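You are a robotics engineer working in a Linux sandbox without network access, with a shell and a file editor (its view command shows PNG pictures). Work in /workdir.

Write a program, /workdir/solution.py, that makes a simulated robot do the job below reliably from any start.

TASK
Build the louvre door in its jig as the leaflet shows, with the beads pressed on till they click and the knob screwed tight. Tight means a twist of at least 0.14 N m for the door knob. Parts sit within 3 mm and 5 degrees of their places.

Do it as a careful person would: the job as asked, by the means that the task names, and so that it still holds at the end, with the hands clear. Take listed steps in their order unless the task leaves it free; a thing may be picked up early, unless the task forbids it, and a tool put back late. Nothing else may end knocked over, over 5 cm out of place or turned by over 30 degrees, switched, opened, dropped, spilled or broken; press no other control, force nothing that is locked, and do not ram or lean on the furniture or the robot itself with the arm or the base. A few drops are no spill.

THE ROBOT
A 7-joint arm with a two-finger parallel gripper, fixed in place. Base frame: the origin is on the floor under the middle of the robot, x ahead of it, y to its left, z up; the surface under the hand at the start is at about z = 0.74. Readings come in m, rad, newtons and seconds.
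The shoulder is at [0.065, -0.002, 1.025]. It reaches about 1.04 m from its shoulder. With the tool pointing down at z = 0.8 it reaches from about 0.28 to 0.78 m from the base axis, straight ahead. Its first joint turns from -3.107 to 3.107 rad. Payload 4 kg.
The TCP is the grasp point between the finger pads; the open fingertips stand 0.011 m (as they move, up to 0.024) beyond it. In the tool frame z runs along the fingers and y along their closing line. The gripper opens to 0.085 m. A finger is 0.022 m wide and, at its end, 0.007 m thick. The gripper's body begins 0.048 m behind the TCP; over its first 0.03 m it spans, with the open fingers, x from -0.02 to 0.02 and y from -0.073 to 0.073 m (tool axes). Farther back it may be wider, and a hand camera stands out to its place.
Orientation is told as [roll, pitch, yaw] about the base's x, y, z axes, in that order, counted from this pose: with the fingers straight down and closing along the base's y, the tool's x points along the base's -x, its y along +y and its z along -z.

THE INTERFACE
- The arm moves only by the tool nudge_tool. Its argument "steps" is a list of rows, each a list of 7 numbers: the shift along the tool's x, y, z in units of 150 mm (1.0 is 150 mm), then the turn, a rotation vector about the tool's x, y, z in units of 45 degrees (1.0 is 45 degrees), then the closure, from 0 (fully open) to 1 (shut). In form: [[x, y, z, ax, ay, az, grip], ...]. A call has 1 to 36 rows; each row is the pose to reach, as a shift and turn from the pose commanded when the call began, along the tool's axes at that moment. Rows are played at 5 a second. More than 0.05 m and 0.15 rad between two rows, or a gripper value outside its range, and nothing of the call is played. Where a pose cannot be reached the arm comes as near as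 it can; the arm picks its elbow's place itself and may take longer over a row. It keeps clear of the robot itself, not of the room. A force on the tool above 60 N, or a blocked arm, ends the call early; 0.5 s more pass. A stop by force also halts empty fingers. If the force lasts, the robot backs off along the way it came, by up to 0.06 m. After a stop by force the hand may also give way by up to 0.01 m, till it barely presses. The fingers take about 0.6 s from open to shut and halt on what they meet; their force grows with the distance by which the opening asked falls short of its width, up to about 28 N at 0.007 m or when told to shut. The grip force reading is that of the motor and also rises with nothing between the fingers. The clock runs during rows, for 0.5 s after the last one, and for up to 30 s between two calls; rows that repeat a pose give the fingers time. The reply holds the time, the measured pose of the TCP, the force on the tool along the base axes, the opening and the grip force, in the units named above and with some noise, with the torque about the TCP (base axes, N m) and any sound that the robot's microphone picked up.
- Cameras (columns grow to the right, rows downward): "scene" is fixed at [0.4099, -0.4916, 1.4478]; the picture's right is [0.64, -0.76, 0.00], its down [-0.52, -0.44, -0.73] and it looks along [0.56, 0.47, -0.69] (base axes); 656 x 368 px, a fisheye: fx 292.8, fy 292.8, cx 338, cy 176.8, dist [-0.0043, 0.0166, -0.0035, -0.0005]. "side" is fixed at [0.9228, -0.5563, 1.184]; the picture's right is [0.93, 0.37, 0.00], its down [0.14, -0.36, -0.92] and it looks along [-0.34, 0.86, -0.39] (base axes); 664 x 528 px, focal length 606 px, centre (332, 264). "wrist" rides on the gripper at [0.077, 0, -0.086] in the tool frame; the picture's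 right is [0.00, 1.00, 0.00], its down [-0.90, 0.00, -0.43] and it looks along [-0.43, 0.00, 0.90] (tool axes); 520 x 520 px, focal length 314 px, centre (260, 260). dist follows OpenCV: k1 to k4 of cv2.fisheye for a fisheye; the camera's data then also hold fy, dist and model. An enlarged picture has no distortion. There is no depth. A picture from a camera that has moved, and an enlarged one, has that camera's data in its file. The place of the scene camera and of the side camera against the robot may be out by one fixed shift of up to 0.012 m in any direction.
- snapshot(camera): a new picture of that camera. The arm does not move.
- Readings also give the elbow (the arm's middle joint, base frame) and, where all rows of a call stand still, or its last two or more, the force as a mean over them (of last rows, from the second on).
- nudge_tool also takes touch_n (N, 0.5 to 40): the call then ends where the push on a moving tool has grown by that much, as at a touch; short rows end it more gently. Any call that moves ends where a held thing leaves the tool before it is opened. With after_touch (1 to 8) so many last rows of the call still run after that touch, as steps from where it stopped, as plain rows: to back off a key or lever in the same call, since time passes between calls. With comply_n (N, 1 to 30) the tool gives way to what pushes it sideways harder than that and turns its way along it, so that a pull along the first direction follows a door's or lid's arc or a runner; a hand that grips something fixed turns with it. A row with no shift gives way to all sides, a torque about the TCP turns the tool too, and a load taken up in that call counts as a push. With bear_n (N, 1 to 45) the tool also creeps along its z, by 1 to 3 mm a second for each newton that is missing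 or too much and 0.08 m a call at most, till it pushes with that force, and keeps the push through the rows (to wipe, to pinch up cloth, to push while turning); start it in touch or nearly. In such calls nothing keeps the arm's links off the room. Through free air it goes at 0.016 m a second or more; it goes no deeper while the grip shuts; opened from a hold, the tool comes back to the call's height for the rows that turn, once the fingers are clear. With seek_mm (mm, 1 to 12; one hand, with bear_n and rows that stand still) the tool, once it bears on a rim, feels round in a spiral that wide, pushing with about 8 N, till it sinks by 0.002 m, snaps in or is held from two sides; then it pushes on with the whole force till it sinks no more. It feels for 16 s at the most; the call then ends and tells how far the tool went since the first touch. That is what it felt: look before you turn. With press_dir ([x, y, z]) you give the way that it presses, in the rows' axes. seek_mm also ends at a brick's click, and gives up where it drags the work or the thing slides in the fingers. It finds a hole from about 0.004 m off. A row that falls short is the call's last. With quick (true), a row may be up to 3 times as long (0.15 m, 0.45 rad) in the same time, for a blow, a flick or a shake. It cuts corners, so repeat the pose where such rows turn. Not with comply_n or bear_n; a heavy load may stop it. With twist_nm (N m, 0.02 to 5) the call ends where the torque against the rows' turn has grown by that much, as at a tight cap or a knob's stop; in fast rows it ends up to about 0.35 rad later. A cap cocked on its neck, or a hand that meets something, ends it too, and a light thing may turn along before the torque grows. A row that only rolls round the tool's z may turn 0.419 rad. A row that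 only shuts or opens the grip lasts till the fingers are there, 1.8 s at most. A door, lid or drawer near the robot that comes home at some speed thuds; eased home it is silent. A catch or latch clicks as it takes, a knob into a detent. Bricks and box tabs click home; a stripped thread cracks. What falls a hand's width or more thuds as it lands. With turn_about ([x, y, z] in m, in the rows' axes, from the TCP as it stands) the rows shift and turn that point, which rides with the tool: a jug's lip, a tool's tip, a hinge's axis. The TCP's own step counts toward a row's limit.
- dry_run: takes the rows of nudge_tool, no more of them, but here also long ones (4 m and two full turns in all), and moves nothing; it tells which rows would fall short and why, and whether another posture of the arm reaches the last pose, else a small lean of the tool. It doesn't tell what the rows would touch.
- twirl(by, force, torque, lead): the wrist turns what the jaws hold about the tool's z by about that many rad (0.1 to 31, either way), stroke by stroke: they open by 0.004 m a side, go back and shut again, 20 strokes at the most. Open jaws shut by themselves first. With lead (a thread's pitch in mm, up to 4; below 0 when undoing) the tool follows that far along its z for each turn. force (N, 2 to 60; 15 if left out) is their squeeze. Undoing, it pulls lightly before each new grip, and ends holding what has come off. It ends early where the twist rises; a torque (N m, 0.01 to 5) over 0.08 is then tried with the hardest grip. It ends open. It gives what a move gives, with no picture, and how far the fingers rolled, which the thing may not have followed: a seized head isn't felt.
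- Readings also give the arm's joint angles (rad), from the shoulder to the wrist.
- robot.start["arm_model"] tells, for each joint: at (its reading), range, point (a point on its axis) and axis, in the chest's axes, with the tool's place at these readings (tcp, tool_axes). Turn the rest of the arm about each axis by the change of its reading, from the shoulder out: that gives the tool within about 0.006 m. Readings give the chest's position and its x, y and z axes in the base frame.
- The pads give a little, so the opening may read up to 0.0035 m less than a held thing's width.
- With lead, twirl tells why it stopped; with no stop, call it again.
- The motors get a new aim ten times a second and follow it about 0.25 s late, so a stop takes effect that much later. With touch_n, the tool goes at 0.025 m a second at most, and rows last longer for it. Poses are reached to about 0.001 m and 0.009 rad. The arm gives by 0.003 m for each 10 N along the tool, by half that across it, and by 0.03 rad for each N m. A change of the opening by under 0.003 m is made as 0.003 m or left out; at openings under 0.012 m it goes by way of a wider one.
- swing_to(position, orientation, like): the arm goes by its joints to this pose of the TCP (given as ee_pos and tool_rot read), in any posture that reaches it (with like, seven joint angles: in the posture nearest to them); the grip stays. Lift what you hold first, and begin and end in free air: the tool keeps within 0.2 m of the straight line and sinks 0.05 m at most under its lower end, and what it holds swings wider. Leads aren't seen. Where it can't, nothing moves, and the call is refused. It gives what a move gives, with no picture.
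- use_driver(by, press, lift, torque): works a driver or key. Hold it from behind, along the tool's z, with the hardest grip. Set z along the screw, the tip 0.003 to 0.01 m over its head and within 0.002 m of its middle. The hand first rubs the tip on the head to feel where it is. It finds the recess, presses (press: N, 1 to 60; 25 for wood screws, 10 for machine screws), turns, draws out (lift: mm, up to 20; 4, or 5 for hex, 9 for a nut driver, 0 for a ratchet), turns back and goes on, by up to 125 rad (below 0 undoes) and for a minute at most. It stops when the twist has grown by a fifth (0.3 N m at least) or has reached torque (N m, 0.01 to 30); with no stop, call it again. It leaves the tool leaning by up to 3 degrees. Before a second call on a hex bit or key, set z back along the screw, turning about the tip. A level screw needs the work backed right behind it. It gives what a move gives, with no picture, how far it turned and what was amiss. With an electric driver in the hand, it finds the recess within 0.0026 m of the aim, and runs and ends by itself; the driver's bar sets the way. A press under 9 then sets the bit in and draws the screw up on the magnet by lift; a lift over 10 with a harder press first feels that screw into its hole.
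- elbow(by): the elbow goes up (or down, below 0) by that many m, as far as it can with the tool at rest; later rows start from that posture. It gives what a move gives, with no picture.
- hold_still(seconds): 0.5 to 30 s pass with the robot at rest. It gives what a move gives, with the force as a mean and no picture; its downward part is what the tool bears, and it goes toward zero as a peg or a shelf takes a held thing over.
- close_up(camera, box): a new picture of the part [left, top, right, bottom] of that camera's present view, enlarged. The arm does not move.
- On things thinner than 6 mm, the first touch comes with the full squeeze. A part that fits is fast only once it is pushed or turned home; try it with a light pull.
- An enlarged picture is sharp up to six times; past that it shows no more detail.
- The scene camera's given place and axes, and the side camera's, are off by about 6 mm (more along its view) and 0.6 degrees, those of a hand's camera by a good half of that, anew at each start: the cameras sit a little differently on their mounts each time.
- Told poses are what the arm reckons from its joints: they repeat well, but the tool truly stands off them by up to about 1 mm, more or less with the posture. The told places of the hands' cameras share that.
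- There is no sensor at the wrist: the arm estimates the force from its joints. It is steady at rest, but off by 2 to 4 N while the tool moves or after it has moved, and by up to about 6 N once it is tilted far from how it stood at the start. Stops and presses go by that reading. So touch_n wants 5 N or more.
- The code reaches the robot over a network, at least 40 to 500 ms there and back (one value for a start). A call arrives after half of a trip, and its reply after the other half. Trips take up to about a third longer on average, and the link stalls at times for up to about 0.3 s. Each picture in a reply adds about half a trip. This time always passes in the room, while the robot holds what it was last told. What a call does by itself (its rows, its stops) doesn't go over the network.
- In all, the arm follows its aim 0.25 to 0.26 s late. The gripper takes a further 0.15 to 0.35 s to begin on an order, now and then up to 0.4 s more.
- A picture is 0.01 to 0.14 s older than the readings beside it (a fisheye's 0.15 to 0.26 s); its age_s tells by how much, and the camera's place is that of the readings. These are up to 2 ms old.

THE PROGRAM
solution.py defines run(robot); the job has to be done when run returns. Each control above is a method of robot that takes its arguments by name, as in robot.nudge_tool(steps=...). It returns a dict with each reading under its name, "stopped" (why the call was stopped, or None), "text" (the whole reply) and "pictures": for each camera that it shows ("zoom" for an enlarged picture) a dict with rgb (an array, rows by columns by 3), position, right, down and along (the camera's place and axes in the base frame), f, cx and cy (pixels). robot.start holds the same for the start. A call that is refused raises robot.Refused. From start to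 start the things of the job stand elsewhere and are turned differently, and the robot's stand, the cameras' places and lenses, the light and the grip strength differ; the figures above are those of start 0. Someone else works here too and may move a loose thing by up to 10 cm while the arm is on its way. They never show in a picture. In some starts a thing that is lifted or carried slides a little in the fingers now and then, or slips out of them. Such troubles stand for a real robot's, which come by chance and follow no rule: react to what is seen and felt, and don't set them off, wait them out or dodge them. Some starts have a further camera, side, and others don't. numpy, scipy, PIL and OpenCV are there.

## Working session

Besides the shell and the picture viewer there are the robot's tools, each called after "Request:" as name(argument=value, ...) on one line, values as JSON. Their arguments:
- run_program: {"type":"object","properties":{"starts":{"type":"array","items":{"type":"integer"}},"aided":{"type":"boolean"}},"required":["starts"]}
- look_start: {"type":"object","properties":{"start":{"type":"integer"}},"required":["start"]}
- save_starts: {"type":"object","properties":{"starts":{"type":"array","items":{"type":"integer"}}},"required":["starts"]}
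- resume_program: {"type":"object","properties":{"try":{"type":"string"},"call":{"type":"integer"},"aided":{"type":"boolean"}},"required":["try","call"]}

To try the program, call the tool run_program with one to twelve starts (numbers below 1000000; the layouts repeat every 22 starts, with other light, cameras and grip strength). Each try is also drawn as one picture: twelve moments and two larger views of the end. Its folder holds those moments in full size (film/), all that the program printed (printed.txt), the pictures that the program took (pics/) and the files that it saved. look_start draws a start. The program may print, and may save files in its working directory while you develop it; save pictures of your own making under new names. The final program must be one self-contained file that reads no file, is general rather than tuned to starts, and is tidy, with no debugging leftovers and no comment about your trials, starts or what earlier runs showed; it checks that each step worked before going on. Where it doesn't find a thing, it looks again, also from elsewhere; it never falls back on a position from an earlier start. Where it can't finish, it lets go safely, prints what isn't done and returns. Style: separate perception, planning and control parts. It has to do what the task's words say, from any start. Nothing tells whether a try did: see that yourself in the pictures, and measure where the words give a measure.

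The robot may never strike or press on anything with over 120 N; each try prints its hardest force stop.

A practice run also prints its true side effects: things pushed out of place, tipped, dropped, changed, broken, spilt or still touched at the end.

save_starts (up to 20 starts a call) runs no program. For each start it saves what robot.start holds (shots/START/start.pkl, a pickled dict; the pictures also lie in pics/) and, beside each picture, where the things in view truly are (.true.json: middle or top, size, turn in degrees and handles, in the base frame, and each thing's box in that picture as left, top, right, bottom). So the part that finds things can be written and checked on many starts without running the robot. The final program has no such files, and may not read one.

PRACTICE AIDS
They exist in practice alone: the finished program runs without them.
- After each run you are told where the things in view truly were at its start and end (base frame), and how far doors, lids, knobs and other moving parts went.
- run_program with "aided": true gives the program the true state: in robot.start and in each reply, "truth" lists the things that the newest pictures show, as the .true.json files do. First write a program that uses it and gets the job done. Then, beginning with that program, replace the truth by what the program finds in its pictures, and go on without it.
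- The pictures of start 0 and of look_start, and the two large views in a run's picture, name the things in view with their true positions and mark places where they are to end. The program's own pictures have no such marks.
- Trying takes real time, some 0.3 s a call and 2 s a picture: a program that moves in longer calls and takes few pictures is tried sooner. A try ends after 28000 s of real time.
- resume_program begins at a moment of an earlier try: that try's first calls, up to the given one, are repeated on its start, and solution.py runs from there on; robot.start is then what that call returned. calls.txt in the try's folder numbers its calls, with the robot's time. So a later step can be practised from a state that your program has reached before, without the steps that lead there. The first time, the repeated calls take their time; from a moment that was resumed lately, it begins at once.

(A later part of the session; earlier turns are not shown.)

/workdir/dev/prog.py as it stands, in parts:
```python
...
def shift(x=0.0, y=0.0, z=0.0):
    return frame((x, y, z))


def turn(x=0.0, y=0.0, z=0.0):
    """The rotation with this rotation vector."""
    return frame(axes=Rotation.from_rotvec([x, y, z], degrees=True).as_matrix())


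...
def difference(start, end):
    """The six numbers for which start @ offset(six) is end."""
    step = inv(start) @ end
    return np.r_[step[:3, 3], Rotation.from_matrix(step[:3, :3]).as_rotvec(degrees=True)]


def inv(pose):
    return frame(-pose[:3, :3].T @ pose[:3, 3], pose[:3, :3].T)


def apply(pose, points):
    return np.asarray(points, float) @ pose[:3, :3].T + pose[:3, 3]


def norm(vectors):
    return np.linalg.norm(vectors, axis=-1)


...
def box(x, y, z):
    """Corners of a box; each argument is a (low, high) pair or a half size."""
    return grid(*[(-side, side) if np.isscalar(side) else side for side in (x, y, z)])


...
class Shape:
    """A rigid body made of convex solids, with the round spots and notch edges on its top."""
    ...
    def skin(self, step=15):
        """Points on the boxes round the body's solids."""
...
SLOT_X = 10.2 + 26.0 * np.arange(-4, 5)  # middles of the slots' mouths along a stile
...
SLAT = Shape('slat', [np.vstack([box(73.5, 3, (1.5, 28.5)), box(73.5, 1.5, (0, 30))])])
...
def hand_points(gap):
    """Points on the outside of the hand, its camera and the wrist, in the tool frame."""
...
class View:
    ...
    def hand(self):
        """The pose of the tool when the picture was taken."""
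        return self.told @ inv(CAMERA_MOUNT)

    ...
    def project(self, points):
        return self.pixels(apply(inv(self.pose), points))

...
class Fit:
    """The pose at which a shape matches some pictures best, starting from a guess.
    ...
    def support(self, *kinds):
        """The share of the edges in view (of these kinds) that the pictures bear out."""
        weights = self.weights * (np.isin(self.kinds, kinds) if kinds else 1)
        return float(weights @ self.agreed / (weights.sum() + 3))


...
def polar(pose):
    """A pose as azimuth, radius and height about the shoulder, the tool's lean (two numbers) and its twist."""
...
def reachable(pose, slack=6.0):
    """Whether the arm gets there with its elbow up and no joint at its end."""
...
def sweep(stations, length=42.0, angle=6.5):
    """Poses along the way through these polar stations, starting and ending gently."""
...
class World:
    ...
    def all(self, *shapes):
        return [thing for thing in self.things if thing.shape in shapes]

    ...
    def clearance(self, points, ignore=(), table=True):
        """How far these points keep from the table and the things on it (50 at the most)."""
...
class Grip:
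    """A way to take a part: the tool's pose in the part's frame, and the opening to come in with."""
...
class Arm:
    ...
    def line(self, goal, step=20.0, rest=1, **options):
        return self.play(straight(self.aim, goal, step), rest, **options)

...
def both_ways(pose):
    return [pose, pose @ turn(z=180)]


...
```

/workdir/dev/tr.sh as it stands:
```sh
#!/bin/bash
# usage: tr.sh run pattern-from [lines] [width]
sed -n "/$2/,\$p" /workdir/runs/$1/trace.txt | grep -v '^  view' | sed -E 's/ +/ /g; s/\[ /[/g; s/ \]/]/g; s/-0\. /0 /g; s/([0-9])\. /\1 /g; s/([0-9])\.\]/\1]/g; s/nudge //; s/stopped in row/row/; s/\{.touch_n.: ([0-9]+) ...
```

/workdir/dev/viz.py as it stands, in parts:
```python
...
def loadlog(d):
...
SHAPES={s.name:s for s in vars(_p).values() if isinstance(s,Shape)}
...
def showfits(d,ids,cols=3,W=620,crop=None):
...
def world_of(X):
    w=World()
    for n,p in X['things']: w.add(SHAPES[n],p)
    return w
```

```bash
cd /workdir && dev/tr.sh 018_start1 '== 15' 90 170
```

```text
== 15 slat [7]
 #265 n=4 F=[2.2 1.7 -1.1] gap=12.0 | err=[-0.1 -0.4 -0.2 0.1 0.2 -0.3]
 #266 n=12 F=[0.9 1.3 -3.2] gap=12.0 | err=[1 0.3 -0.8 0.1 0.2 -0.1]
 #267 n=3 F=[0.4 0.7 -2.8] gap=12.0 | err=[0.4 -0.4 -0.1 0.1 0.2 -0.1]
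 fit69 slat v[67] d=[-0.02 1.45 0.36 0 0 0.03] sup=0.96/0.00 n=88
 #269 n=11 T9 F=[-0.4 1 -1.5] gap=12.0 | err=[-0.3 -0.3 0.7 -0.2 -0.2 -0.1]
 #270 n=4 F=[-0.4 0.9 -1.4] gap=6.0 | err=[-0.1 -0.3 0.4 -0.2 -0.2 -0.1]
 #271 n=7 F=[0.6 2.1 -3.8] gap=6.0 | err=[-0.3 -0.2 0 -0.2 -0.2 -0.1] part=[423.3 -95.9 43]
 #272 n=12 F=[2.6 1.7 -2.6] gap=6.0 | err=[-0.5 1 1 -0.1 0 0.3] part=[103.8 -0.5 44.1]
 #273 n=3 F=[1.8 0.9 -3.2] gap=6.0 | err=[0.1 -0.8 0.2 0.1 -0.2 -0.1] part=[103 0 46.1]
 fit70 slat v[68] d=[-1.2 0.29 -4.84 0.06 4.33 0.25] sup=0.59/0.00 n=75
 #275 n=17 T14 F=[1.8 2.3 -4.1] gap=6.0 | err=[0.1 0.3 0.1 0.1 -0.3 -0] part=[87.3 1.2 29]
 #276 n=8 T10 F=[0.8 -2 2.1] gap=6.0 | err=[0.7 -0.2 -4.5 0.1 0.5 -0.6] part=[77.4 0.8 19.6]
 #277 n=4 F=[1 1.3 -2.1] gap=12.0 | err=[0.4 -0.4 -4.3 0 0.6 -0.8]
 #278 n=6 F=[2.3 1.3 -4] gap=12.0 | err=[0.1 0 0.1 0 0.1 -0.3]
 fit71 slat v[69] d=[0.33 0.9 -6.37 -0.04 -0.13 0.85] sup=0.87/0.00 n=81
== 16 slat [8]
 #280 n=4 F=[2.3 1.2 -4] gap=14.9 | err=[0.1 0.1 0 0 0.1 -0.3]
 #281 n=12 F=[0.7 2.5 -3.5] gap=14.9 | err=[1.2 0.3 -0.6 -0.1 0.2 0]
 #282 n=3 F=[1.3 2.6 -3.3] gap=14.9 | err=[-0.4 0.4 0.4 0.3 -0.2 -0]
 fit72 slat v[70] d=[-0.32 1.62 0.27 0 0 0.04] sup=0.96/0.00 n=88
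 #284 n=11 T9 F=[1.5 1.2 -2.3] gap=14.9 | err=[-0.2 0.2 0.3 0.2 -0.1 0.1]
 #285 n=4 F=[1.6 1.1 -2.3] gap=6.0 | err=[-0.2 0.2 0.4 0.2 -0.1 -0.4]
 #286 n=7 F=[1.2 1.5 -3.3] gap=6.0 | err=[-0.1 -0.1 0.8 0.2 -0.1 -0.4] part=[448.9 -95.9 42.2]
 #287 n=12 F=[1.5 0.5 -2.4] gap=6.0 | err=[-0.9 0.2 0.9 0.2 0 0] part=[129.1 -0.9 44.9]
 #288 n=3 F=[1.7 0.8 -3.4] gap=6.0 | err=[-0.4 -0.2 0.1 -0.4 -0.1 0.1] part=[129.8 -0.5 45.3]
 fit73 slat v[71] d=[0.31 0.02 1.6 -0.01 -2.07 0.07] sup=0.92/0.00 n=69
 #290 n=21 T14 F=[1.2 1.4 -1.7] gap=6.0 | err=[-0.2 0.3 -0.4 -0.2 -0.3 -0.1] part=[113.9 0.9 29.2]
 #291 n=4 T10 F=[1.6 0.8 -3.3] gap=6.0 | err=[0.2 0.3 -0.4 -0.3 -0.3 0] part=[109.5 0 24.5]
 #292 n=4 F=[2.1 1.3 -2.4] gap=12.0 | err=[0.2 0.3 -0.4 -0.3 -0.3 0]
 #293 n=6 F=[1.3 2.4 -3.1] gap=12.0 | err=[-0.5 0.1 -0.1 -0.3 -0.3 -0]
 fit74 slat v[72] d=[-0.34 -0.99 -1.21 0.02 -0.19 -0.07] sup=0.75/0.00 n=78
== 17 bead ['plain stile']
 #295 n=28 F=[1.2 2.4 -1.4] gap=12.0 | err=[0 -0.3 -0.2 -0.2 0.2 -0.2]
 #297 n=12 F=[0.8 2 -3] gap=12.0 | err=[0.6 -0.4 -0.2 0 -0.1 -0.1]
 #299 n=8 F=[0 1.6 -1.8] gap=12.0 | err=[0.4 0.1 -0.9 0.1 -0.1 -0.1]
 fit75 bead v[74, 75] d=[1.58 -0.15 0.26 -0.66 0.04 0.59] sup=0.88/0.00 n=275
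 fit76 bead v[74, 75] d=[1.5 -0.13 5.08 -0.25 0.01 0.6] sup=0.88/0.00 n=275
 fit77 bead v[74, 75] d=[-2.15 0.44 -3.74 -4.3 -0.14 0.52] sup=0.61/0.00 n=281
 fit78 bead v[74, 75] d=[1.96 3.55 6.96 -4.61 0.27 0.48] sup=0.90/0.00 n=276
 fit79 bead v[74, 75] d=[1.11 -2.25 -0.33 -7.28 -0.29 0.42] sup=0.76/0.00 n=269
 #301 n=4 F=[0 1.9 -1.7] gap=32.9 | err=[0.4 0.2 -0.6 0 -0.1 -0.1]
 #302 n=19 F=[1.4 1.4 -1.8] gap=32.9 | err=[-0.3 0 -0.3 0.1 0.1 0]
 fit80 bead v[76] d=[0 -0.77 -1.31 0 0.01 0.01] sup=0.95/0.00 n=148
 #304 n=12 T9 F=[0.5 0.2 -1.6] gap=32.9 | err=[0.3 0.4 0.2 0.1 0.1 -0]
 #305 n=4 F=[0.1 1.7 4] gap=10.1 | err=[2.7 2.8 -6.1 -0.2 0.4 -0]
 #306 n=4 F=[0.6 2.7 -2.6] gap=33.1 | err=[3.9 6.7 -7.5 -0.8 0.4 -0.3]
 #307 n=4 F=[1 1.7 -1.9] gap=33.1 | err=[0.3 0.4 -0.4 -0.1 0.3 0]
!! the fingers have missed the bead
== 17 bead ['plain stile']
 #308 n=12 F=[1.4 -0.3 -2.2] gap=33.1 | err=[-0.5 0.1 -1.1 -0.1 0.1 -0.2]
 #309 n=3 F=[1 -0.3 -1.9] gap=33.1 | err=[0.6 0.1 0.8 -0.1 0.1 -0.2]
 #311 n=12 F=[2.6 1.1 -2.3] gap=33.1 | err=[0.6 0 0.5 0.2 0.1 0.4]
 #313 n=8 F=[0.7 1.3 -2.3] gap=33.1 | err=[0.3 -0.3 0.7 0.2 0.1 0.4]
 fit81 bead v[78, 79] d=[-0.11 0.69 -0.95 0.08 -0.1 0.03] sup=0.63/0.00 n=276
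 fit82 bead v[78, 79] d=[-0.21 -0.55 0.91 -5.33 -0.36 0.06] sup=0.63/0.00 n=271
 fit83 bead v[78, 79] d=[6.18 1.43 3.99 0.81 -0.37 0.08] sup=0.51/0.00 n=292
 fit84 bead v[78, 79] d=[1.3 -4.7 -2.61 -13.8 -0.28 0.24] sup=0.77/0.00 n=266
 fit85 bead v[78, 79] d=[-0.31 -0.38 -0.46 -2.1 -0.16 -0.05] sup=0.93/0.00 n=270
!! no way to take the bead
== 17 bead ['plain stile']
 #315 n=12 F=[0.8 1.2 -1.3] gap=33.1 | err=[0.2 0 0.6 -0.3 0 0.1]
 #317 n=12 F=[0.2 1.7 -2.5] gap=33.1 | err=[0.7 -0.6 0.3 -0.2 -0.2 -0]
 #319 n=8 F=[0.8 1.3 -2.6] gap=33.1 | err=[0.2 -0.6 0.1 -0.2 0 -0]
 fit86 bead v[81, 82] d=[0.91 1.67 -1.51 -0.41 -0.14 0.03] sup=0.62/0.00 n=274
 fit87 bead v[81, 82] d=[0.58 0.64 0.94 -5.22 0.04 0] sup=0.60/0.00 n=271
 fit88 bead v[81, 82] d=[-6.26 3.46 -0.5 -4.69 -0.48 0.08] sup=0.59/0.00 n=287
 fit89 bead v[81, 82] d=[-1.92 1.02 1.23 -9.23 0.1 -0.07] sup=0.59/0.00 n=271
 fit90 bead v[81, 82] d=[0.8 0.78 -0.22 -1.98 -0.28 -0.12] sup=0.91/0.00 n=269
!! no way to take the bead
== 18 bead ['knob stile']
 #321 n=12 F=[-0.2 3 -2.2] gap=33.1 | err=[-0.1 0.1 0.2 0.2 0 -0.1]
 #323 n=12 F=[1.3 1.4 -2.9] gap=33.1 | err=[-0.4 0 0 -0.1 -0.1 0]
 #325 n=8 F=[0.1 1.7 -2.7] gap=33.1 | err=[-0.2 0.1 0 -0.1 0.1 -0]
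 fit91 bead v[84, 85] d=[1.14 1.47 -1.37 -0.37 -0.05 0.04] sup=0.62/0.00 n=274
 fit92 bead v[84, 85] d=[1.32 0.33 0.53 -4.98 -0.31 0.07] sup=0.66/0.00 n=271
 fit93 bead v[84, 85] d=[-10.69 2.2 3.28 0.37 -0.43 0.11] sup=0.49/0.00 n=292
 fit94 bead v[84, 85] d=[-2.53 0.37 0.96 -9.88 -0.32 0.32] sup=0.63/0.00 n=269
 fit95 bead v[84, 85] d=[1.1 0.52 -0.21 -1.6 -0.13 -0.06] sup=0.90/0.00 n=270
!! no way to take the bead
== 18 bead ['knob stile']
 #327 n=12 F=[-0.5 0 -2] gap=33.1 | err=[-0.5 -0.4 0.2 0.2 0 -0.2]
 #329 n=12 F=[0.4 1.1 -2.3] gap=33.1 | err=[0.5 0 -0.2 0.2 -0.2 0.1]
 #331 n=8 F=[2.8 1.7 -3.5] gap=33.1 | err=[-0.2 0.1 -0.3 0.1 0.1 0.2]
 fit96 bead v[87, 88] d=[0.96 1.5 -0.87 1.15 -0.06 0.01] sup=0.64/0.00 n=275
 fit97 bead v[87, 88] d=[1.41 0.1 0.85 -5.53 -0.08 0.01] sup=0.63/0.00 n=271
 fit98 bead v[87, 88] d=[-9.89 1.94 3.44 -2.72 -0.4 0.03] sup=0.48/0.00 n=291
 fit99 bead v[87, 88] d=[-2 0.54 1.44 -9.25 -0.02 0.02] sup=0.62/0.00 n=269
 fit100 bead v[87, 88] d=[0.99 0.12 -0.11 -3.14 -0.14 -0.07] sup=0.88/0.00 n=269
!! no way to take the bead
```

```bash
cd /workdir && dev/tr.sh 018_start0 '== 4' 45 170 ; dev/tr.sh 018_start0 '== 8' 200 170 | grep -E "==|!!|fit|T1[04]|TOUCH"
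```

```text
== 4 peg [-1, -1]
 #121 n=4 F=[-0.9 0.9 -1.8] gap=22.3 | err=[0.1 0.2 -0.1 0 0.1 0.1]
 #122 n=18 F=[-1.4 -0.3 -1] gap=22.3 | err=[0.9 1.3 -1.5 0.1 0 0.1]
 #123 n=3 F=[-1.1 -0.2 -1.2] gap=22.3 | err=[-0.2 0.3 -0.1 0.1 0 0.1]
 fit41 peg v[36] d=[-0.38 -0.29 -0.02 -0.62 -0.59 -0] sup=0.43/0.00 n=17
!! the peg is no longer where it was
== 4 peg [-1, -1]
 #125 n=4 F=[-1 -0.2 -1.2] gap=22.3 | err=[0 0.2 0.1 0 0 0.1]
 #126 n=5 F=[-1 -0.1 -1.2] gap=22.3 | err=[0 0.4 0.2 0 -0.1 0]
 fit42 peg v[37] d=[-0.62 -0.2 -0.01 0.18 -0.35 -0] sup=0.46/0.00 n=17
 #128 n=12 T9 F=[0.2 0.5 -0.8] gap=22.3 | err=[0.2 0.3 0 0.1 0.1 0.1]
 #129 n=4 F=[0.1 0.4 -0.8] gap=7.6 | err=[0.1 0.3 0.2 0.1 0.1 0.1]
 #130 n=6 F=[-1.9 1.3 -1.7] gap=7.6 | err=[0 0.4 0.4 0.1 0.1 0.1] part=[-395.8 105.6 28.7]
 #131 n=12 F=[-0.1 0.6 -1.5] gap=7.6 | err=[-0.8 -0.1 0.8 0 0 -0.2] part=[-147.1 -88.8 43.2]
 #132 n=3 F=[-0.8 0.7 -1.5] gap=7.6 | err=[0.3 0 0.2 0 -0.1 0.3] part=[-147 -87.8 43.8]
 fit43 peg v[38, 39] d=[-1 0.19 0.24 0.2 2.07 -0] sup=0.41/0.00 n=69
 fit44 rail v[38, 39] d=[0 -0.28 0.01 0 0 -0.26] sup=0.98/0.00 n=185
 #135 n=23 T12 F=[0.6 2.1 -3] gap=7.6 row 13: TOUCH' | err=[1.8 0.4 -27.7 0.2 -0.1 0.4] part=[-147.3 -86.6 29.6]
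 #136 n=2 {'bear_n': 15, 'seek_mm': 4} F=[-0.7 1.4 5.6] gap=7.6 | err=[4.9 1.4 3.5 0.4 0.4 0.9] part=[-145.6 -82.4 26.3]
 #137 n=4 F=[-0.9 0.7 -2.2] gap=19.6 | err=[4.6 1.6 3.4 0.4 0.4 0.9]
 #138 n=3 F=[-1.4 0.1 -3.1] gap=19.6 | err=[1.7 5 8.4 0 -0.1 0.9]
 #139 n=4 F=[-1.4 0.1 -3] gap=0.0 | err=[1.7 5 8.4 0 -0.2 1.4]
 #140 n=23 T30 F=[-2.3 -0.5 1.1] gap=0.0 row 19: TOUCH' | err=[1.4 4.6 -21.2 0 -0.3 1.4]
 #141 n=3 F=[-0.7 2.2 -1.4] gap=0.0 | err=[2.1 5.3 0.9 0 -0.1 1.4]
== 5 peg [-1, 1]
 #142 n=4 F=[-0.7 2.2 -1.4] gap=22.1 | err=[2.1 5.1 1 0 -0.1 1.4]
 #143 n=13 F=[0.6 0.7 -2.5] gap=22.1 | err=[-1.5 11.2 0.3 -0.2 0.2 1.3]
 #144 n=5 F=[-1.4 0.3 -1.4] gap=22.1 | err=[0.4 0.4 0 0.1 0.2 -0]
 fit45 peg v[40] d=[-0.63 0.18 -0.01 0.07 0.77 0] sup=0.33/0.00 n=13
!! the peg is no longer where it was
== 5 peg [-1, 1]
 #146 n=4 F=[-1.5 0.4 -1.3] gap=22.1 | err=[0.3 0.5 0.1 0.1 0.2 -0]
 #147 n=5 F=[-1.5 0.4 -1.3] gap=22.1 | err=[0.5 0.4 0.2 0.1 0.1 -0.1]
 fit46 peg v[41] d=[-0.82 0.26 -0.01 0.22 1.18 -0] sup=0.35/0.00 n=13
!! the peg is no longer where it was
== 5 peg [-1, 1]
 #149 n=4 F=[-1.5 0.4 -1.3] gap=22.1 | err=[0.4 0.3 0.1 0.1 0.1 -0.1]
 #150 n=5 F=[-1.5 0.4 -1.3] gap=22.1 | err=[0.5 0.5 0.1 0.1 0.1 -0.1]
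 fit47 peg v[42] d=[-0.03 -0.28 -0.01 -0.59 -0.19 0] sup=0.31/0.00 n=13
!! the peg is no longer where it was
== 6 peg [1, -1]
 #152 n=4 F=[-1.4 0.4 -1.3] gap=22.1 | err=[0.4 0.4 0.1 0.1 0.1 -0.1]
 #153 n=5 F=[-1.4 0.4 -1.3] gap=22.1 | err=[0.5 0.3 0.1 0.1 0.1 -0.1]
 fit48 peg v[43] d=[-0.75 0.09 0 -0.02 0.85 -0] sup=0.38/0.00 n=13
!! the peg is no longer where it was
== 8 slat [0]
 fit54 slat v[49] d=[1.48 -0.02 0.27 0 0 -0.77] sup=0.96/0.00 n=88
 fit55 slat v[50] d=[-0.03 -0.14 1.29 -0.01 -1.74 -0.13] sup=0.93/0.00 n=70
 #180 n=21 T14 F=[0.3 -2.3 0] gap=6.0 | err=[-0.9 0 0.3 0.2 -0.1 0.2] part=[-94.9 0.4 29.1]
 #181 n=8 T10 F=[1.1 -3.4 -1.3] gap=6.0 | err=[-0.2 0 -0.6 0.1 0.1 0.4] part=[-107.3 -0.1 16.6]
 fit56 slat v[51] d=[-0.86 -0.49 3.85 0 -0.25 -0.09] sup=0.89/0.00 n=83
== 9 slat [1]
 fit57 slat v[52] d=[1.31 -0.16 0.17 0.08 0 -0.85] sup=0.97/0.00 n=88
 fit58 slat v[53] d=[0.27 -0.18 2.44 -0.1 -2.53 -0.1] sup=0.94/0.00 n=67
 #195 n=22 T14 F=[0.6 -2 -0.3] gap=6.0 | err=[-1.3 -0.2 -0.1 0 -0.1 0.2] part=[-68.7 -0.1 29.4]
 #196 n=8 T10 F=[2.1 -3.8 -0.1] gap=6.0 | err=[-0.7 -0.2 -1.5 -0.1 0.2 0.1] part=[-80.7 -0.5 17.3]
 fit59 slat v[54] d=[-1.18 -0.41 5.49 -0.02 -0.17 -0.02] sup=0.91/0.00 n=85
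== 10 slat [2]
 fit60 slat v[55] d=[0.84 -0.21 0.23 0 0 -0.8] sup=0.96/0.00 n=88
 fit61 slat v[56] d=[-1.82 0.74 -5.81 0.08 4.93 -0.28] sup=0.84/0.00 n=79
 #209 n=16 T14 F=[0.1 0.4 0.2] gap=6.0 | err=[-0.7 0.4 0.5 -0.2 0 0.2] part=[-42.6 0.7 28.3]
 #210 n=8 T10 F=[1.4 -2.8 5.3] gap=6.0 | err=[1.3 -1 -3.1 0 0.8 -0.4] part=[-54.1 1.7 19.2]
 fit62 slat v[57] d=[-0.58 -0.21 1.92 0.01 0.08 0.09] sup=0.22/0.00 n=84
== 11 slat [3]
 fit63 slat v[58] d=[0.66 -0.12 0.23 0 0 -0.77] sup=0.97/0.00 n=88
 fit64 slat v[59] d=[0.25 -0.25 1.81 -0.03 -2.2 -0.13] sup=0.94/0.00 n=67
 #222 n=21 T14 F=[0.8 -1.6 -1.5] gap=6.0 | err=[-1 0.4 -0.7 0 0.1 -0.2] part=[-15.8 0.3 29.4]
 #223 n=8 T10 F=[0.6 -2.6 -1.2] gap=6.0 | err=[-0.5 0.4 0.1 0 0.1 -0.2] part=[-29.5 -0.5 15.8]
 fit65 slat v[60] d=[-1.02 -0.4 2.86 0.62 -0.01 -0.12] sup=0.82/0.00 n=83
== 12 slat [4]
 fit66 slat v[61] d=[0.07 -0.24 0.16 0 0 -0.77] sup=0.97/0.00 n=88
 fit67 slat v[62] d=[1.29 -0.15 2.36 -0.04 -2.75 -0.1] sup=0.93/0.00 n=69
 #235 n=22 T14 F=[0.6 -0.4 -1.2] gap=6.0 | err=[-0.3 0.4 -0.3 -0.1 0.1 0] part=[9.9 1.1 29.1]
 #236 n=8 T10 F=[1.6 -0.1 -0.9] gap=6.0 | err=[-0.4 0.1 0.2 -0.1 0 0.1] part=[-3.6 -0.4 15.9]
 fit68 slat v[63] d=[-1.07 -0.49 3.08 -0.03 -0.31 -0.16] sup=0.83/0.00 n=83
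== 13 slat [5]
 fit69 slat v[64] d=[-0.42 -0.52 0.18 0 0 -0.78] sup=0.96/0.00 n=88
 fit70 slat v[65] d=[-2.46 0.1 -8.91 0.04 8.48 0.18] sup=0.87/0.00 n=74
 #248 n=16 T14 F=[2 0.5 -0.7] gap=6.0 | err=[0.2 0.7 -0.6 -0.1 0 0.4] part=[36.3 1.4 29.1]
 #249 n=8 T10 F=[0.9 -1.6 0.2] gap=6.0 | err=[0.2 0.3 0.4 0.1 0 0.3] part=[22.3 0.3 15.8]
 fit71 slat v[66] d=[1.33 0.13 -2.57 -0.01 0.08 -0.01] sup=0.86/0.00 n=81
== 14 slat [6]
 fit72 slat v[67] d=[-0.41 -0.25 0.17 0 0 -0.8] sup=0.97/0.00 n=88
 fit73 slat v[68] d=[-0.18 -0.22 2.35 -0.07 -3.15 -0.11] sup=0.94/0.00 n=66
 #263 n=22 T14 F=[1.4 -1.3 -1.9] gap=6.0 | err=[-0.4 -0.4 -0.2 -0.2 0 0.1] part=[61.3 0.9 29.5]
 #264 n=8 T10 F=[0.7 -1.8 -0.3] gap=6.0 | err=[0 -0.1 -0.7 -0.1 0 0] part=[48.8 0.1 16.6]
 fit74 slat v[69] d=[-1.15 -0.49 2.79 0.03 -0.13 -0.26] sup=0.79/0.00 n=83
== 15 slat [7]
 fit75 slat v[70] d=[-0.34 -0.16 0.22 0 0 -0.76] sup=0.97/0.00 n=88
 fit76 slat v[71] d=[-3.03 0.18 -8.25 0.04 7.28 0.13] sup=0.87/0.00 n=75
 #276 n=15 T14 F=[1.7 -0.2 -1.4] gap=6.0 | err=[-0.5 -0.3 -0.7 0 0.2 0] part=[87.6 0.9 29.8]
 #277 n=8 T10 F=[1.1 -0.6 -1.3] gap=6.0 | err=[-0.3 0 0 0 0 0] part=[74.3 -0.3 16.1]
 fit77 slat v[72] d=[0.43 -0.29 5.01 0.01 -0.06 0] sup=0.84/0.00 n=84
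== 16 slat [8]
 fit78 slat v[73] d=[-0.77 -0.3 0.23 0 0 -0.75] sup=0.95/0.00 n=88
!! no clear way
```

```bash
cd /workdir && python3 -c "
import sys; sys.path.insert(0,'dev')
from viz import *
showfits('018_start0',[41,43,45,61,70],3,620)
"; cp tmp/a.png tmp/b.png;  python3 -c "
import sys; sys.path.insert(0,'dev')
from viz import *
showfits('018_start1',[75,78,85],4,470)
"
```

```text
(no output)
```

View /workdir/tmp/b.png

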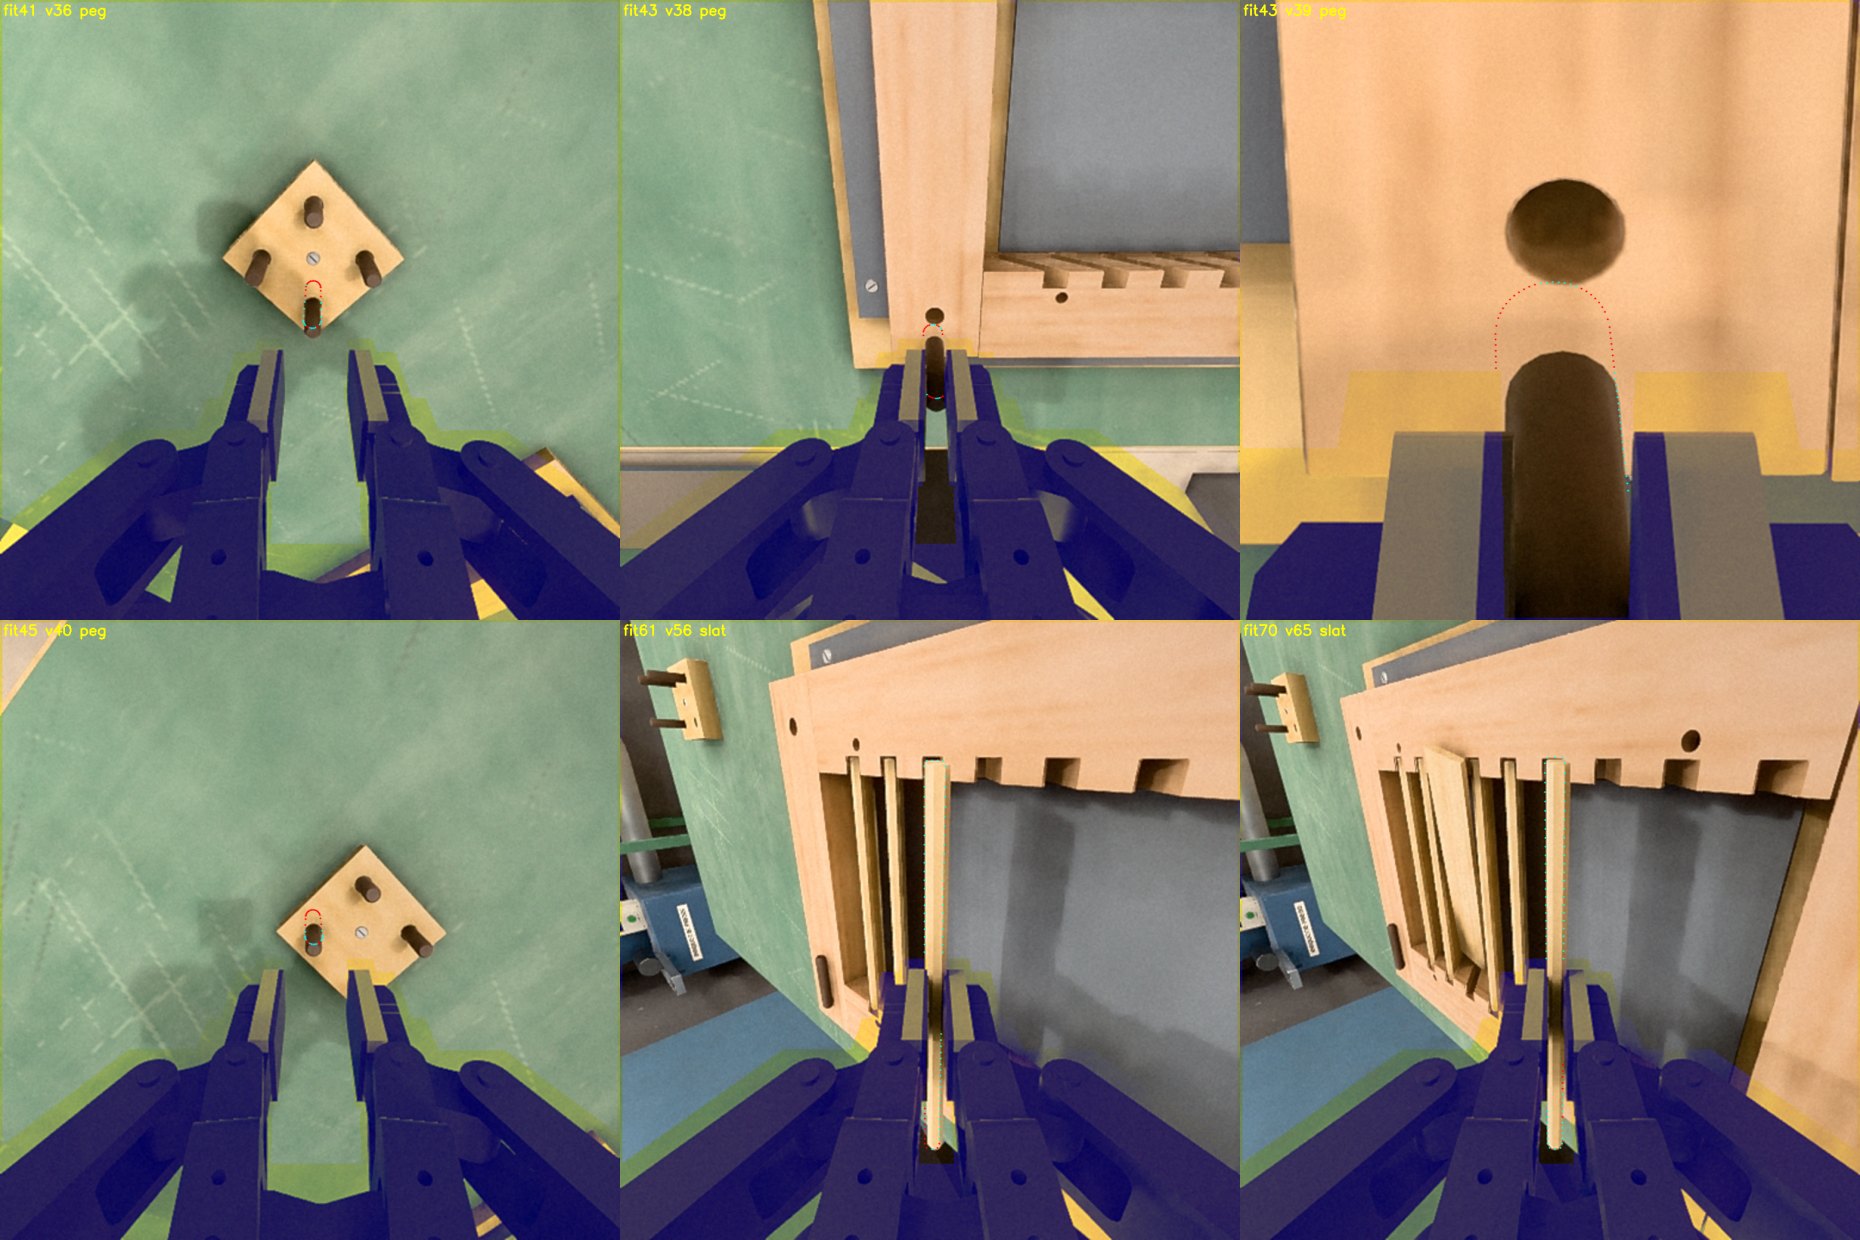

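View /workdir/tmp/a.png

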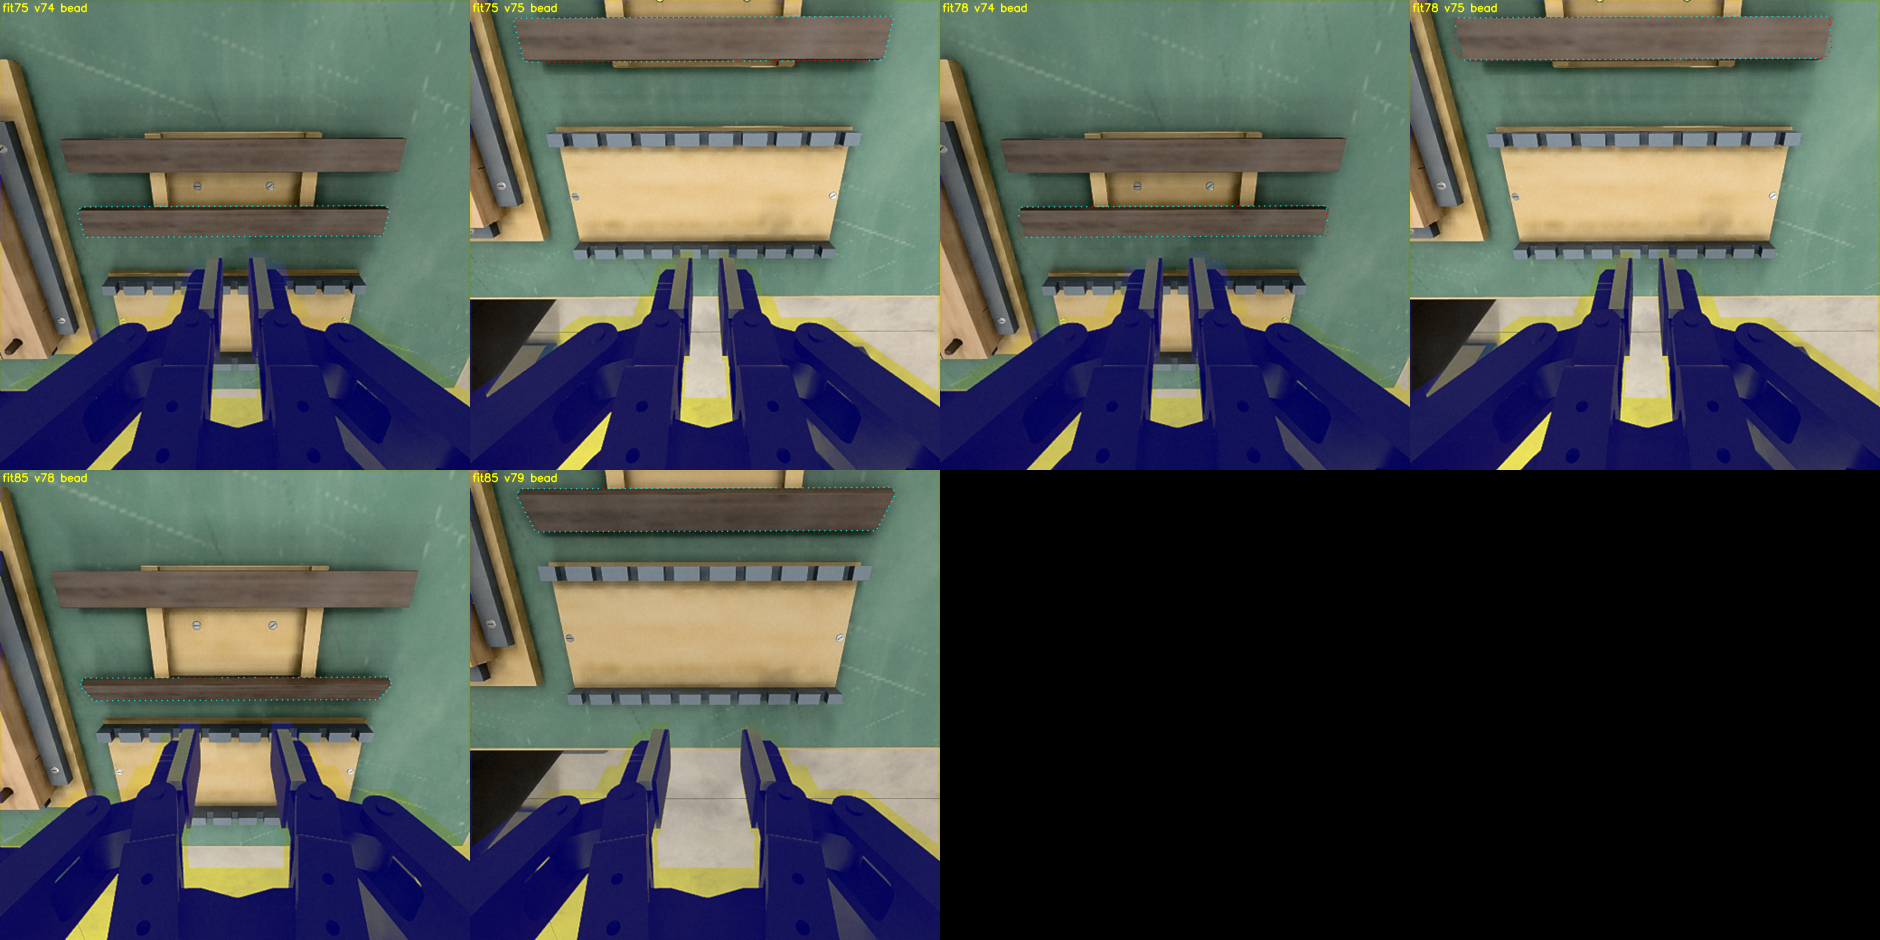

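```bash
cd /workdir && cat > tmp/sl.py <<'E'
import sys; sys.path.insert(0,'dev')
from viz import *
rows=[]
for d in sys.argv[1:]:
    V,X=loadlog(d); strips=[]
    for i,(_,vs,name,guess,pose,scr) in enumerate(X['fits']):
        v=V[vs[0]]
        g=inv(v.hand)@guess
        if norm(g[:3,3])<80 and name!='slat' and V.raw[vs[0]]['gap']*1000<SHAPES[name].width+1 and abs(g[1,3])<1 and g[2,3]<55: print(d,i,name,difference(guess,pose))
        if name=='slat' and V.raw[vs[0]]['gap']<.007:
            px=v.project(apply(guess,[(73.5,0,30),(-73.5,0,30),(73.5,0,0),(-73.5,0,0)]))
            a=cv2.resize(v.rgb[92:132,240:280,::-1],None,fx=5,fy=5,interpolation=cv2.INTER_CUBIC); b=cv2.resize(v.rgb[415:455,240:280,::-1],None,fx=5,fy=5,interpolation=cv2.INTER_CUBIC)
            for p in px:
                for im,o in ((a,92),(b,415)): y=int((p[1]-o+.5)*5); cv2.line(im,(0,y),(40,y),(255,0,0),1)
            cv2.putText(a,f'{difference(guess,pose)[4]:.1f}',(2,190),0,.6,(0,0,255),2)
            strips.append(np.vstack([a,b]))
    while len(strips)<9: strips.append(0*strips[0])
    rows.append(np.hstack(strips))
cv2.imwrite('tmp/a.png',np.vstack(rows))
E
python3 tmp/sl.py 018_start1 018_start0 018_start7
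```

```text
018_start1 15 knob stile [ 0.39 -0.12  0.28 -0.09  0.18 -0.06]
018_start1 26 plain stile [-0.21  0.27  0.35  0.55  0.42  0.19]
018_start1 30 rail [ 0.19 -0.08 -0.41 -0.04 -0.14  0.03]
018_start1 34 rail [-0.78  0.1  -0.7   0.01  0.12 -0.18]
018_start1 37 peg [-0.57 -0.2   0.11 -0.22  0.63 -0.  ]
018_start1 40 peg [-0.32 -0.29 -0.59 -0.39  0.02 -0.01]
018_start1 43 peg [ 0.1  -0.37  0.49 -0.36  0.38  0.01]
018_start1 46 peg [-0.06 -0.08 -0.39 -0.04  0.59  0.  ]
018_start0 15 knob stile [ 0.17 -0.54  0.13 -0.37  0.    0.05]
018_start0 26 plain stile [-0.48  0.02  0.29  0.55  0.17 -0.12]
018_start0 30 rail [-0.14 -0.3  -0.22  0.07 -0.44 -0.07]
018_start0 39 rail [-0.08 -0.36 -1.15 -0.05 -0.15  0.05]
018_start0 43 peg [-1.    0.19  0.24  0.2   2.07 -0.  ]
018_start7 15 knob stile [-0.64  0.12 -0.54 -0.09  0.19  0.02]
018_start7 26 plain stile [-0.43  0.03 -0.68  0.51 -0.08 -0.01]
018_start7 30 rail [-0.46 -0.37 -0.65 -0.1   0.01  0.15]
018_start7 36 rail [ 0.17 -0.27 -0.52 -0.05  0.1  -0.01]
018_start7 39 peg [-0.45 -0.07  0.98  0.16  0.99  0.01]
018_start7 42 peg [0.15 0.32 0.82 0.5  0.36 0.01]
018_start7 45 peg [ 0.18 -0.09 -0.14  0.37 -0.46  0.  ]
018_start7 48 peg [-0.38 -0.07 -0.14  0.12  1.33  0.01]
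```

View /workdir/tmp/a.png

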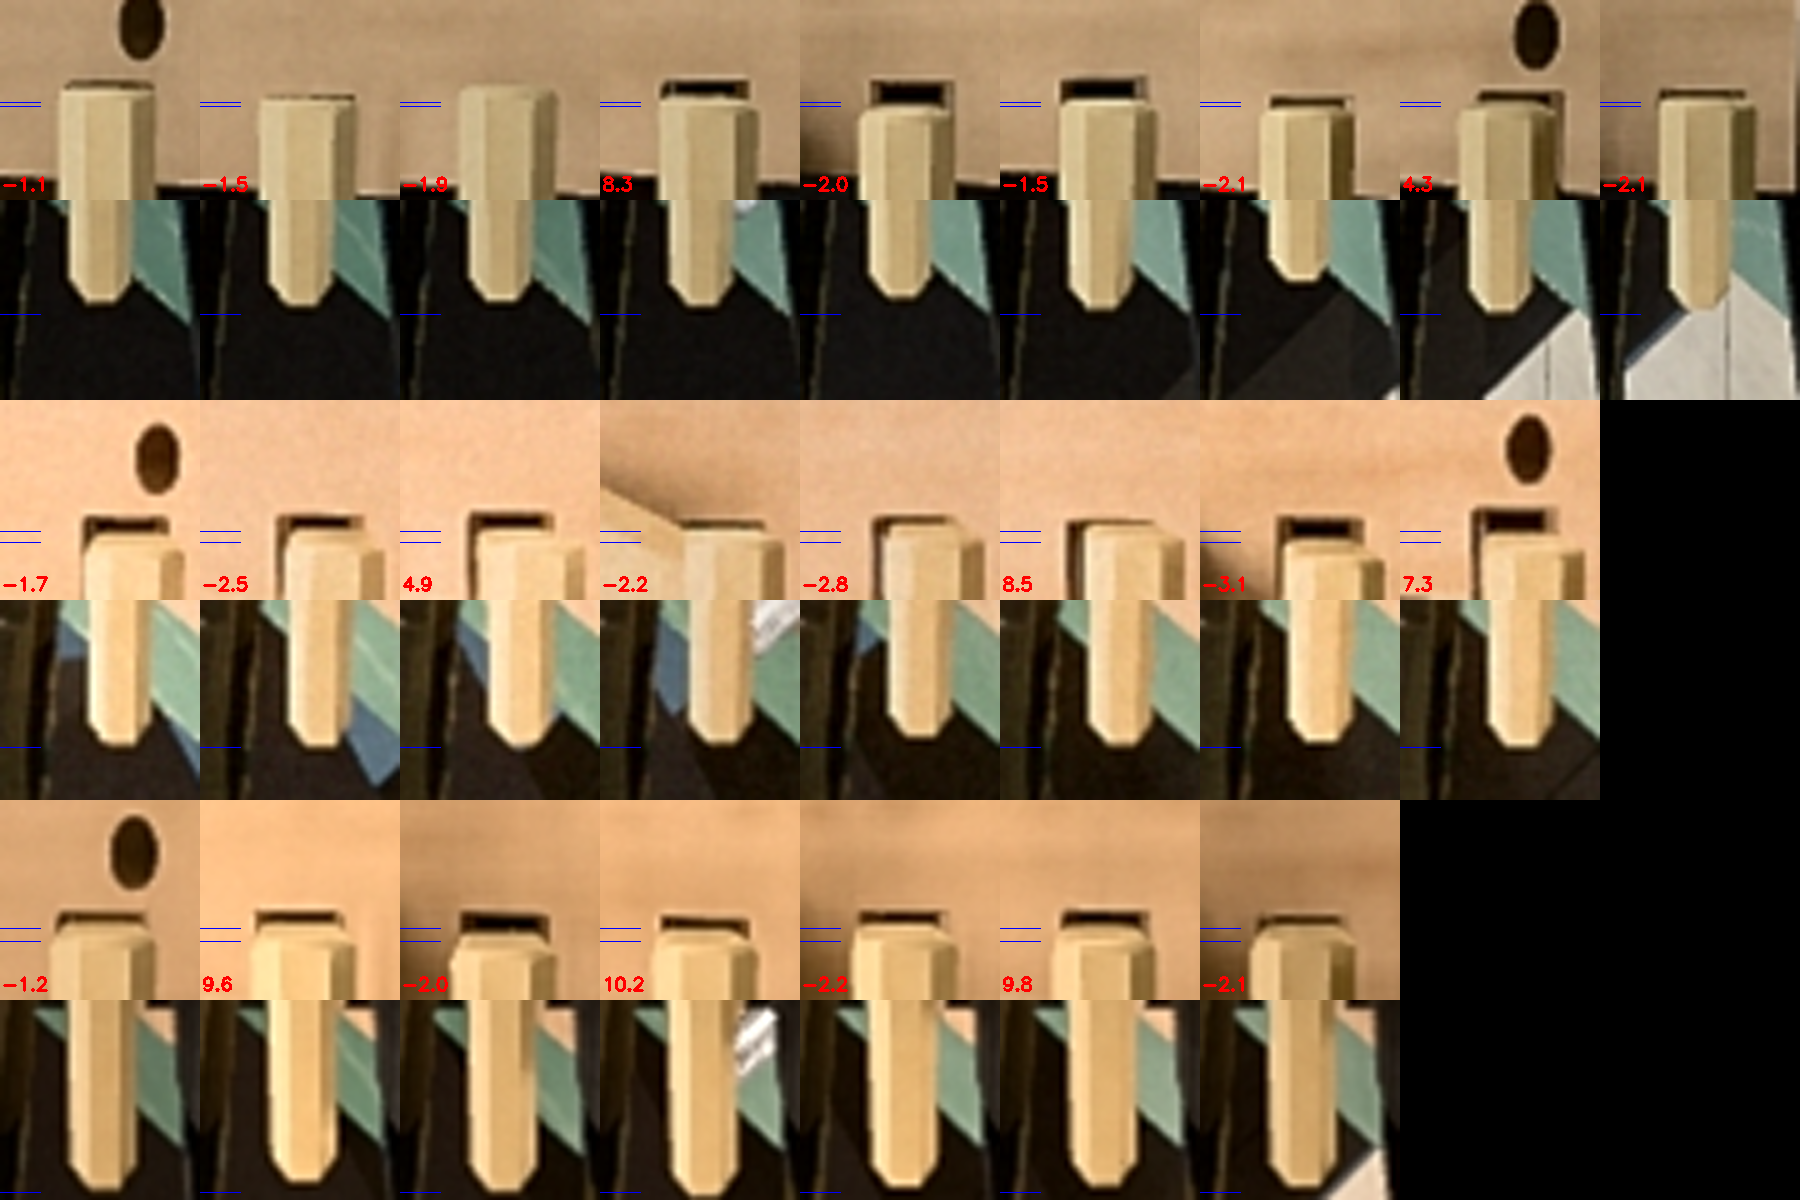

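```bash
cd /workdir && dev/tr.sh 018_start1 '== 19' 40 170 | tail -12; cat > tmp/route.py <<'E'
import sys; sys.path.insert(0,'dev')
from viz import *
V,X=loadlog('018_start7'); J=X['J']; w=world_of(X)
f=X['fits'][-1]; g=Grip(SLAT,0,21,15,0)
for yaw in (0,180):
  for pitch in (0,10,-10):
    g=Grip(SLAT,0,21,15,yaw,pitch); tool=f[4]@g.pose
    print(yaw,pitch,difference(V[len(V)-1].hand@shift(z=50),tool),polar(tool),reachable(shift(z=40)@tool,2))
g=Grip(SLAT,0,21,15,0); tool=f[4]@g.pose
if norm(difference(V[len(V)-1].hand@shift(z=50),tool)[3:])>30: g=Grip(SLAT,0,21,15,180); tool=f[4]@g.pose
slot=J@shift(SLOT_X[7],0,30)@turn(y=45)@turn(z=90)
body=np.vstack([hand_points(6),apply(g.grasp,SLAT.skin())])
for m in both_ways(slot):
    goal=m@shift(z=22)@g.pose; start=shift(z=40)@tool
    print(polar(start),polar(goal),reachable(goal))
    print([ (reachable(p,1),round(w.clearance(apply(p,body)),0)) for p in sweep([polar(start),polar(goal)],40,8)])
V,X=loadlog('018_start1'); J=X['J']
b=[p for n,p in X['things'] if n=='peg block'][0]; print(difference(J,b))
ids=[j for j in range(len(V)) if V.raw[j]['f']<400 and norm(V[j].pose[:3,3]-b[:3,3])<330 and (lambda px:(px>30).all() and (px<490).all())(V[j].project(b[:3,3][None])[0])]; print(ids)
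for h,t in ((30,22),(31,22),(30,20),(30,18),(29,22),(30,24)):
    f=Fit([V[j] for j in ids],Shape('b',[box(h,h,(0,t))],spots=[((0,0,t),3,1)]),b,(4,4,.02,.01,.01,2)); print(h,t,difference(J,f.pose),f.support())
E
python3 tmp/route.py
```

```text
 fit106 knob v[92] d=[-1.91 -1.03 0 0 0 -0.54] sup=0.35/0.00 n=26
 fit107 knob v[92] d=[-5.91 -1.03 0 0 0 -0.54] sup=0.35/0.00 n=26
 fit108 knob v[92] d=[-2.59 0.98 0 0 0 -3.78] sup=0.86/0.00 n=26
 fit109 knob v[92] d=[2.08 -1.02 0 0 0 -0.54] sup=0.35/0.00 n=26
 fit110 knob v[92] d=[-1.91 2.97 0 0 0 -0.54] sup=0.35/0.00 n=26
 #341 n=4 F=[-1.6 0.3 -1.2] gap=52.1 | err=[0.2 -0.1 -0.5 0.2 0 0.1]
 #342 n=18 F=[0.4 0.4 -3.6] gap=52.1 | err=[-0.2 0.1 0 -0.1 0.3 0]
 fit111 knob v[93] d=[-0.94 0.16 -0.19 0 0 -0] sup=0.55/0.00 n=30
 #344 n=12 T9 F=[-0.4 2.2 -2.1] gap=52.1 | err=[0.6 0 -0.4 0.1 0.2 -0.1]
 #345 n=4 F=[-0.4 2.2 -2.2] gap=31.2 | err=[0.6 0.1 -0.6 0.1 0.2 -0.1]
 #346 n=5 F=[-1.1 1.3 -2.8] gap=31.2 | err=[0.3 -0.1 -0.5 0.1 0.2 -0.1] part=[262.2 296.4 17.9]
!! no clear way
0 0 [-0.03 -0.74 -0.04  0.01 -0.07  0.03] [-10.61 704.9  800.45   0.    -0.    55.57] True
0 10 [  4.16  -0.74  -1.58   0.02 -10.07   0.02] [-10.33 707.28 801.99  -8.22   5.69  55.29] False
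0 -10 [-4.22 -0.74 -1.59  0.01  9.93  0.03] [-10.9  702.54 801.99   8.28  -5.61  55.85] True
180 0 [  -0.03   -0.74   -0.04    0.11    0.02 -179.97] [ -10.61  704.9   800.45    0.     -0.   -124.43] True
180 10 [  -4.22   -0.74   -1.59  -15.58    0.02 -179.3 ] [ -10.9   702.54  801.99    8.28   -5.61 -124.15] True
180 -10 [   4.16   -0.74   -1.58   15.79    0.03 -179.28] [ -10.33  707.28  801.99   -8.22    5.69 -124.71] False
[-10.61 704.9  840.45   0.    -0.    55.57] [ 14.17 574.63 829.55  38.64  23.04  30.81] False
[(np.True_, np.float64(29.0)), (np.True_, np.float64(27.0)), (np.True_, np.float64(24.0)), (np.True_, np.float64(23.0)), (np.True_, np.float64(22.0)), (np.True_, np.float64(23.0)), (np.True_, np.float64(23.0)), (np.True_, np.float64(9.0)), (np.True_, np.float64(12.0)), (np.False_, np.float64(14.0))]
[-10.61 704.9  840.45   0.    -0.    55.57] [  14.17  574.63  829.55   38.64   23.04 -149.19] False
[(np.True_, np.float64(24.0)), (np.True_, np.float64(26.0)), (np.True_, np.float64(29.0)), (np.True_, np.float64(29.0)), (np.True_, np.float64(28.0)), (np.True_, np.float64(26.0)), (np.True_, np.float64(23.0)), (np.True_, np.float64(20.0)), (np.True_, np.float64(18.0)), (np.True_, np.float64(16.0)), (np.True_, np.float64(14.0)), (np.True_, np.float64(11.0)), (np.True_, np.float64(7.0)), (np.True_, np.float64(2.0)), (np.True_, np.float64(-3.0)), (np.True_, np.float64(-4.0)), (np.True_, np.float64(-5.0)), (np.True_, np.float64(-4.0)), (np.True_, np.float64(-2.0)), (np.True_, np.float64(9.0)), (np.True_, np.float64(4.0)), (np.True_, np.float64(-2.0)), (np.True_, np.float64(-3.0)), (np.True_, np.float64(4.0)), (np.True_, np.float64(10.0)), (np.False_, np.float64(14.0))]
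[-410.31  120.24  -12.4    -0.01    0.01   90.02]
[23, 26, 27, 34, 37, 40, 43]
30 22 [-411.94  119.1   -12.4    -0.01    0.01   90.05] 0.48935400198685447
31 22 [-411.03  120.74  -12.42   -0.01    0.     90.17] 0.5873808829974809
30 20 [-408.31  119.05  -12.42   -0.01    0.01   90.1 ] 0.49231361926969336
30 18 [-408.16  118.7   -12.4    -0.01    0.01   90.14] 0.5303564627270998
29 22 [-409.39  118.29  -12.4    -0.01    0.01   89.93] 0.36510425253563017
30 24 [-411.96  119.04  -12.4    -0.01    0.     89.99] 0.547228051019451
```

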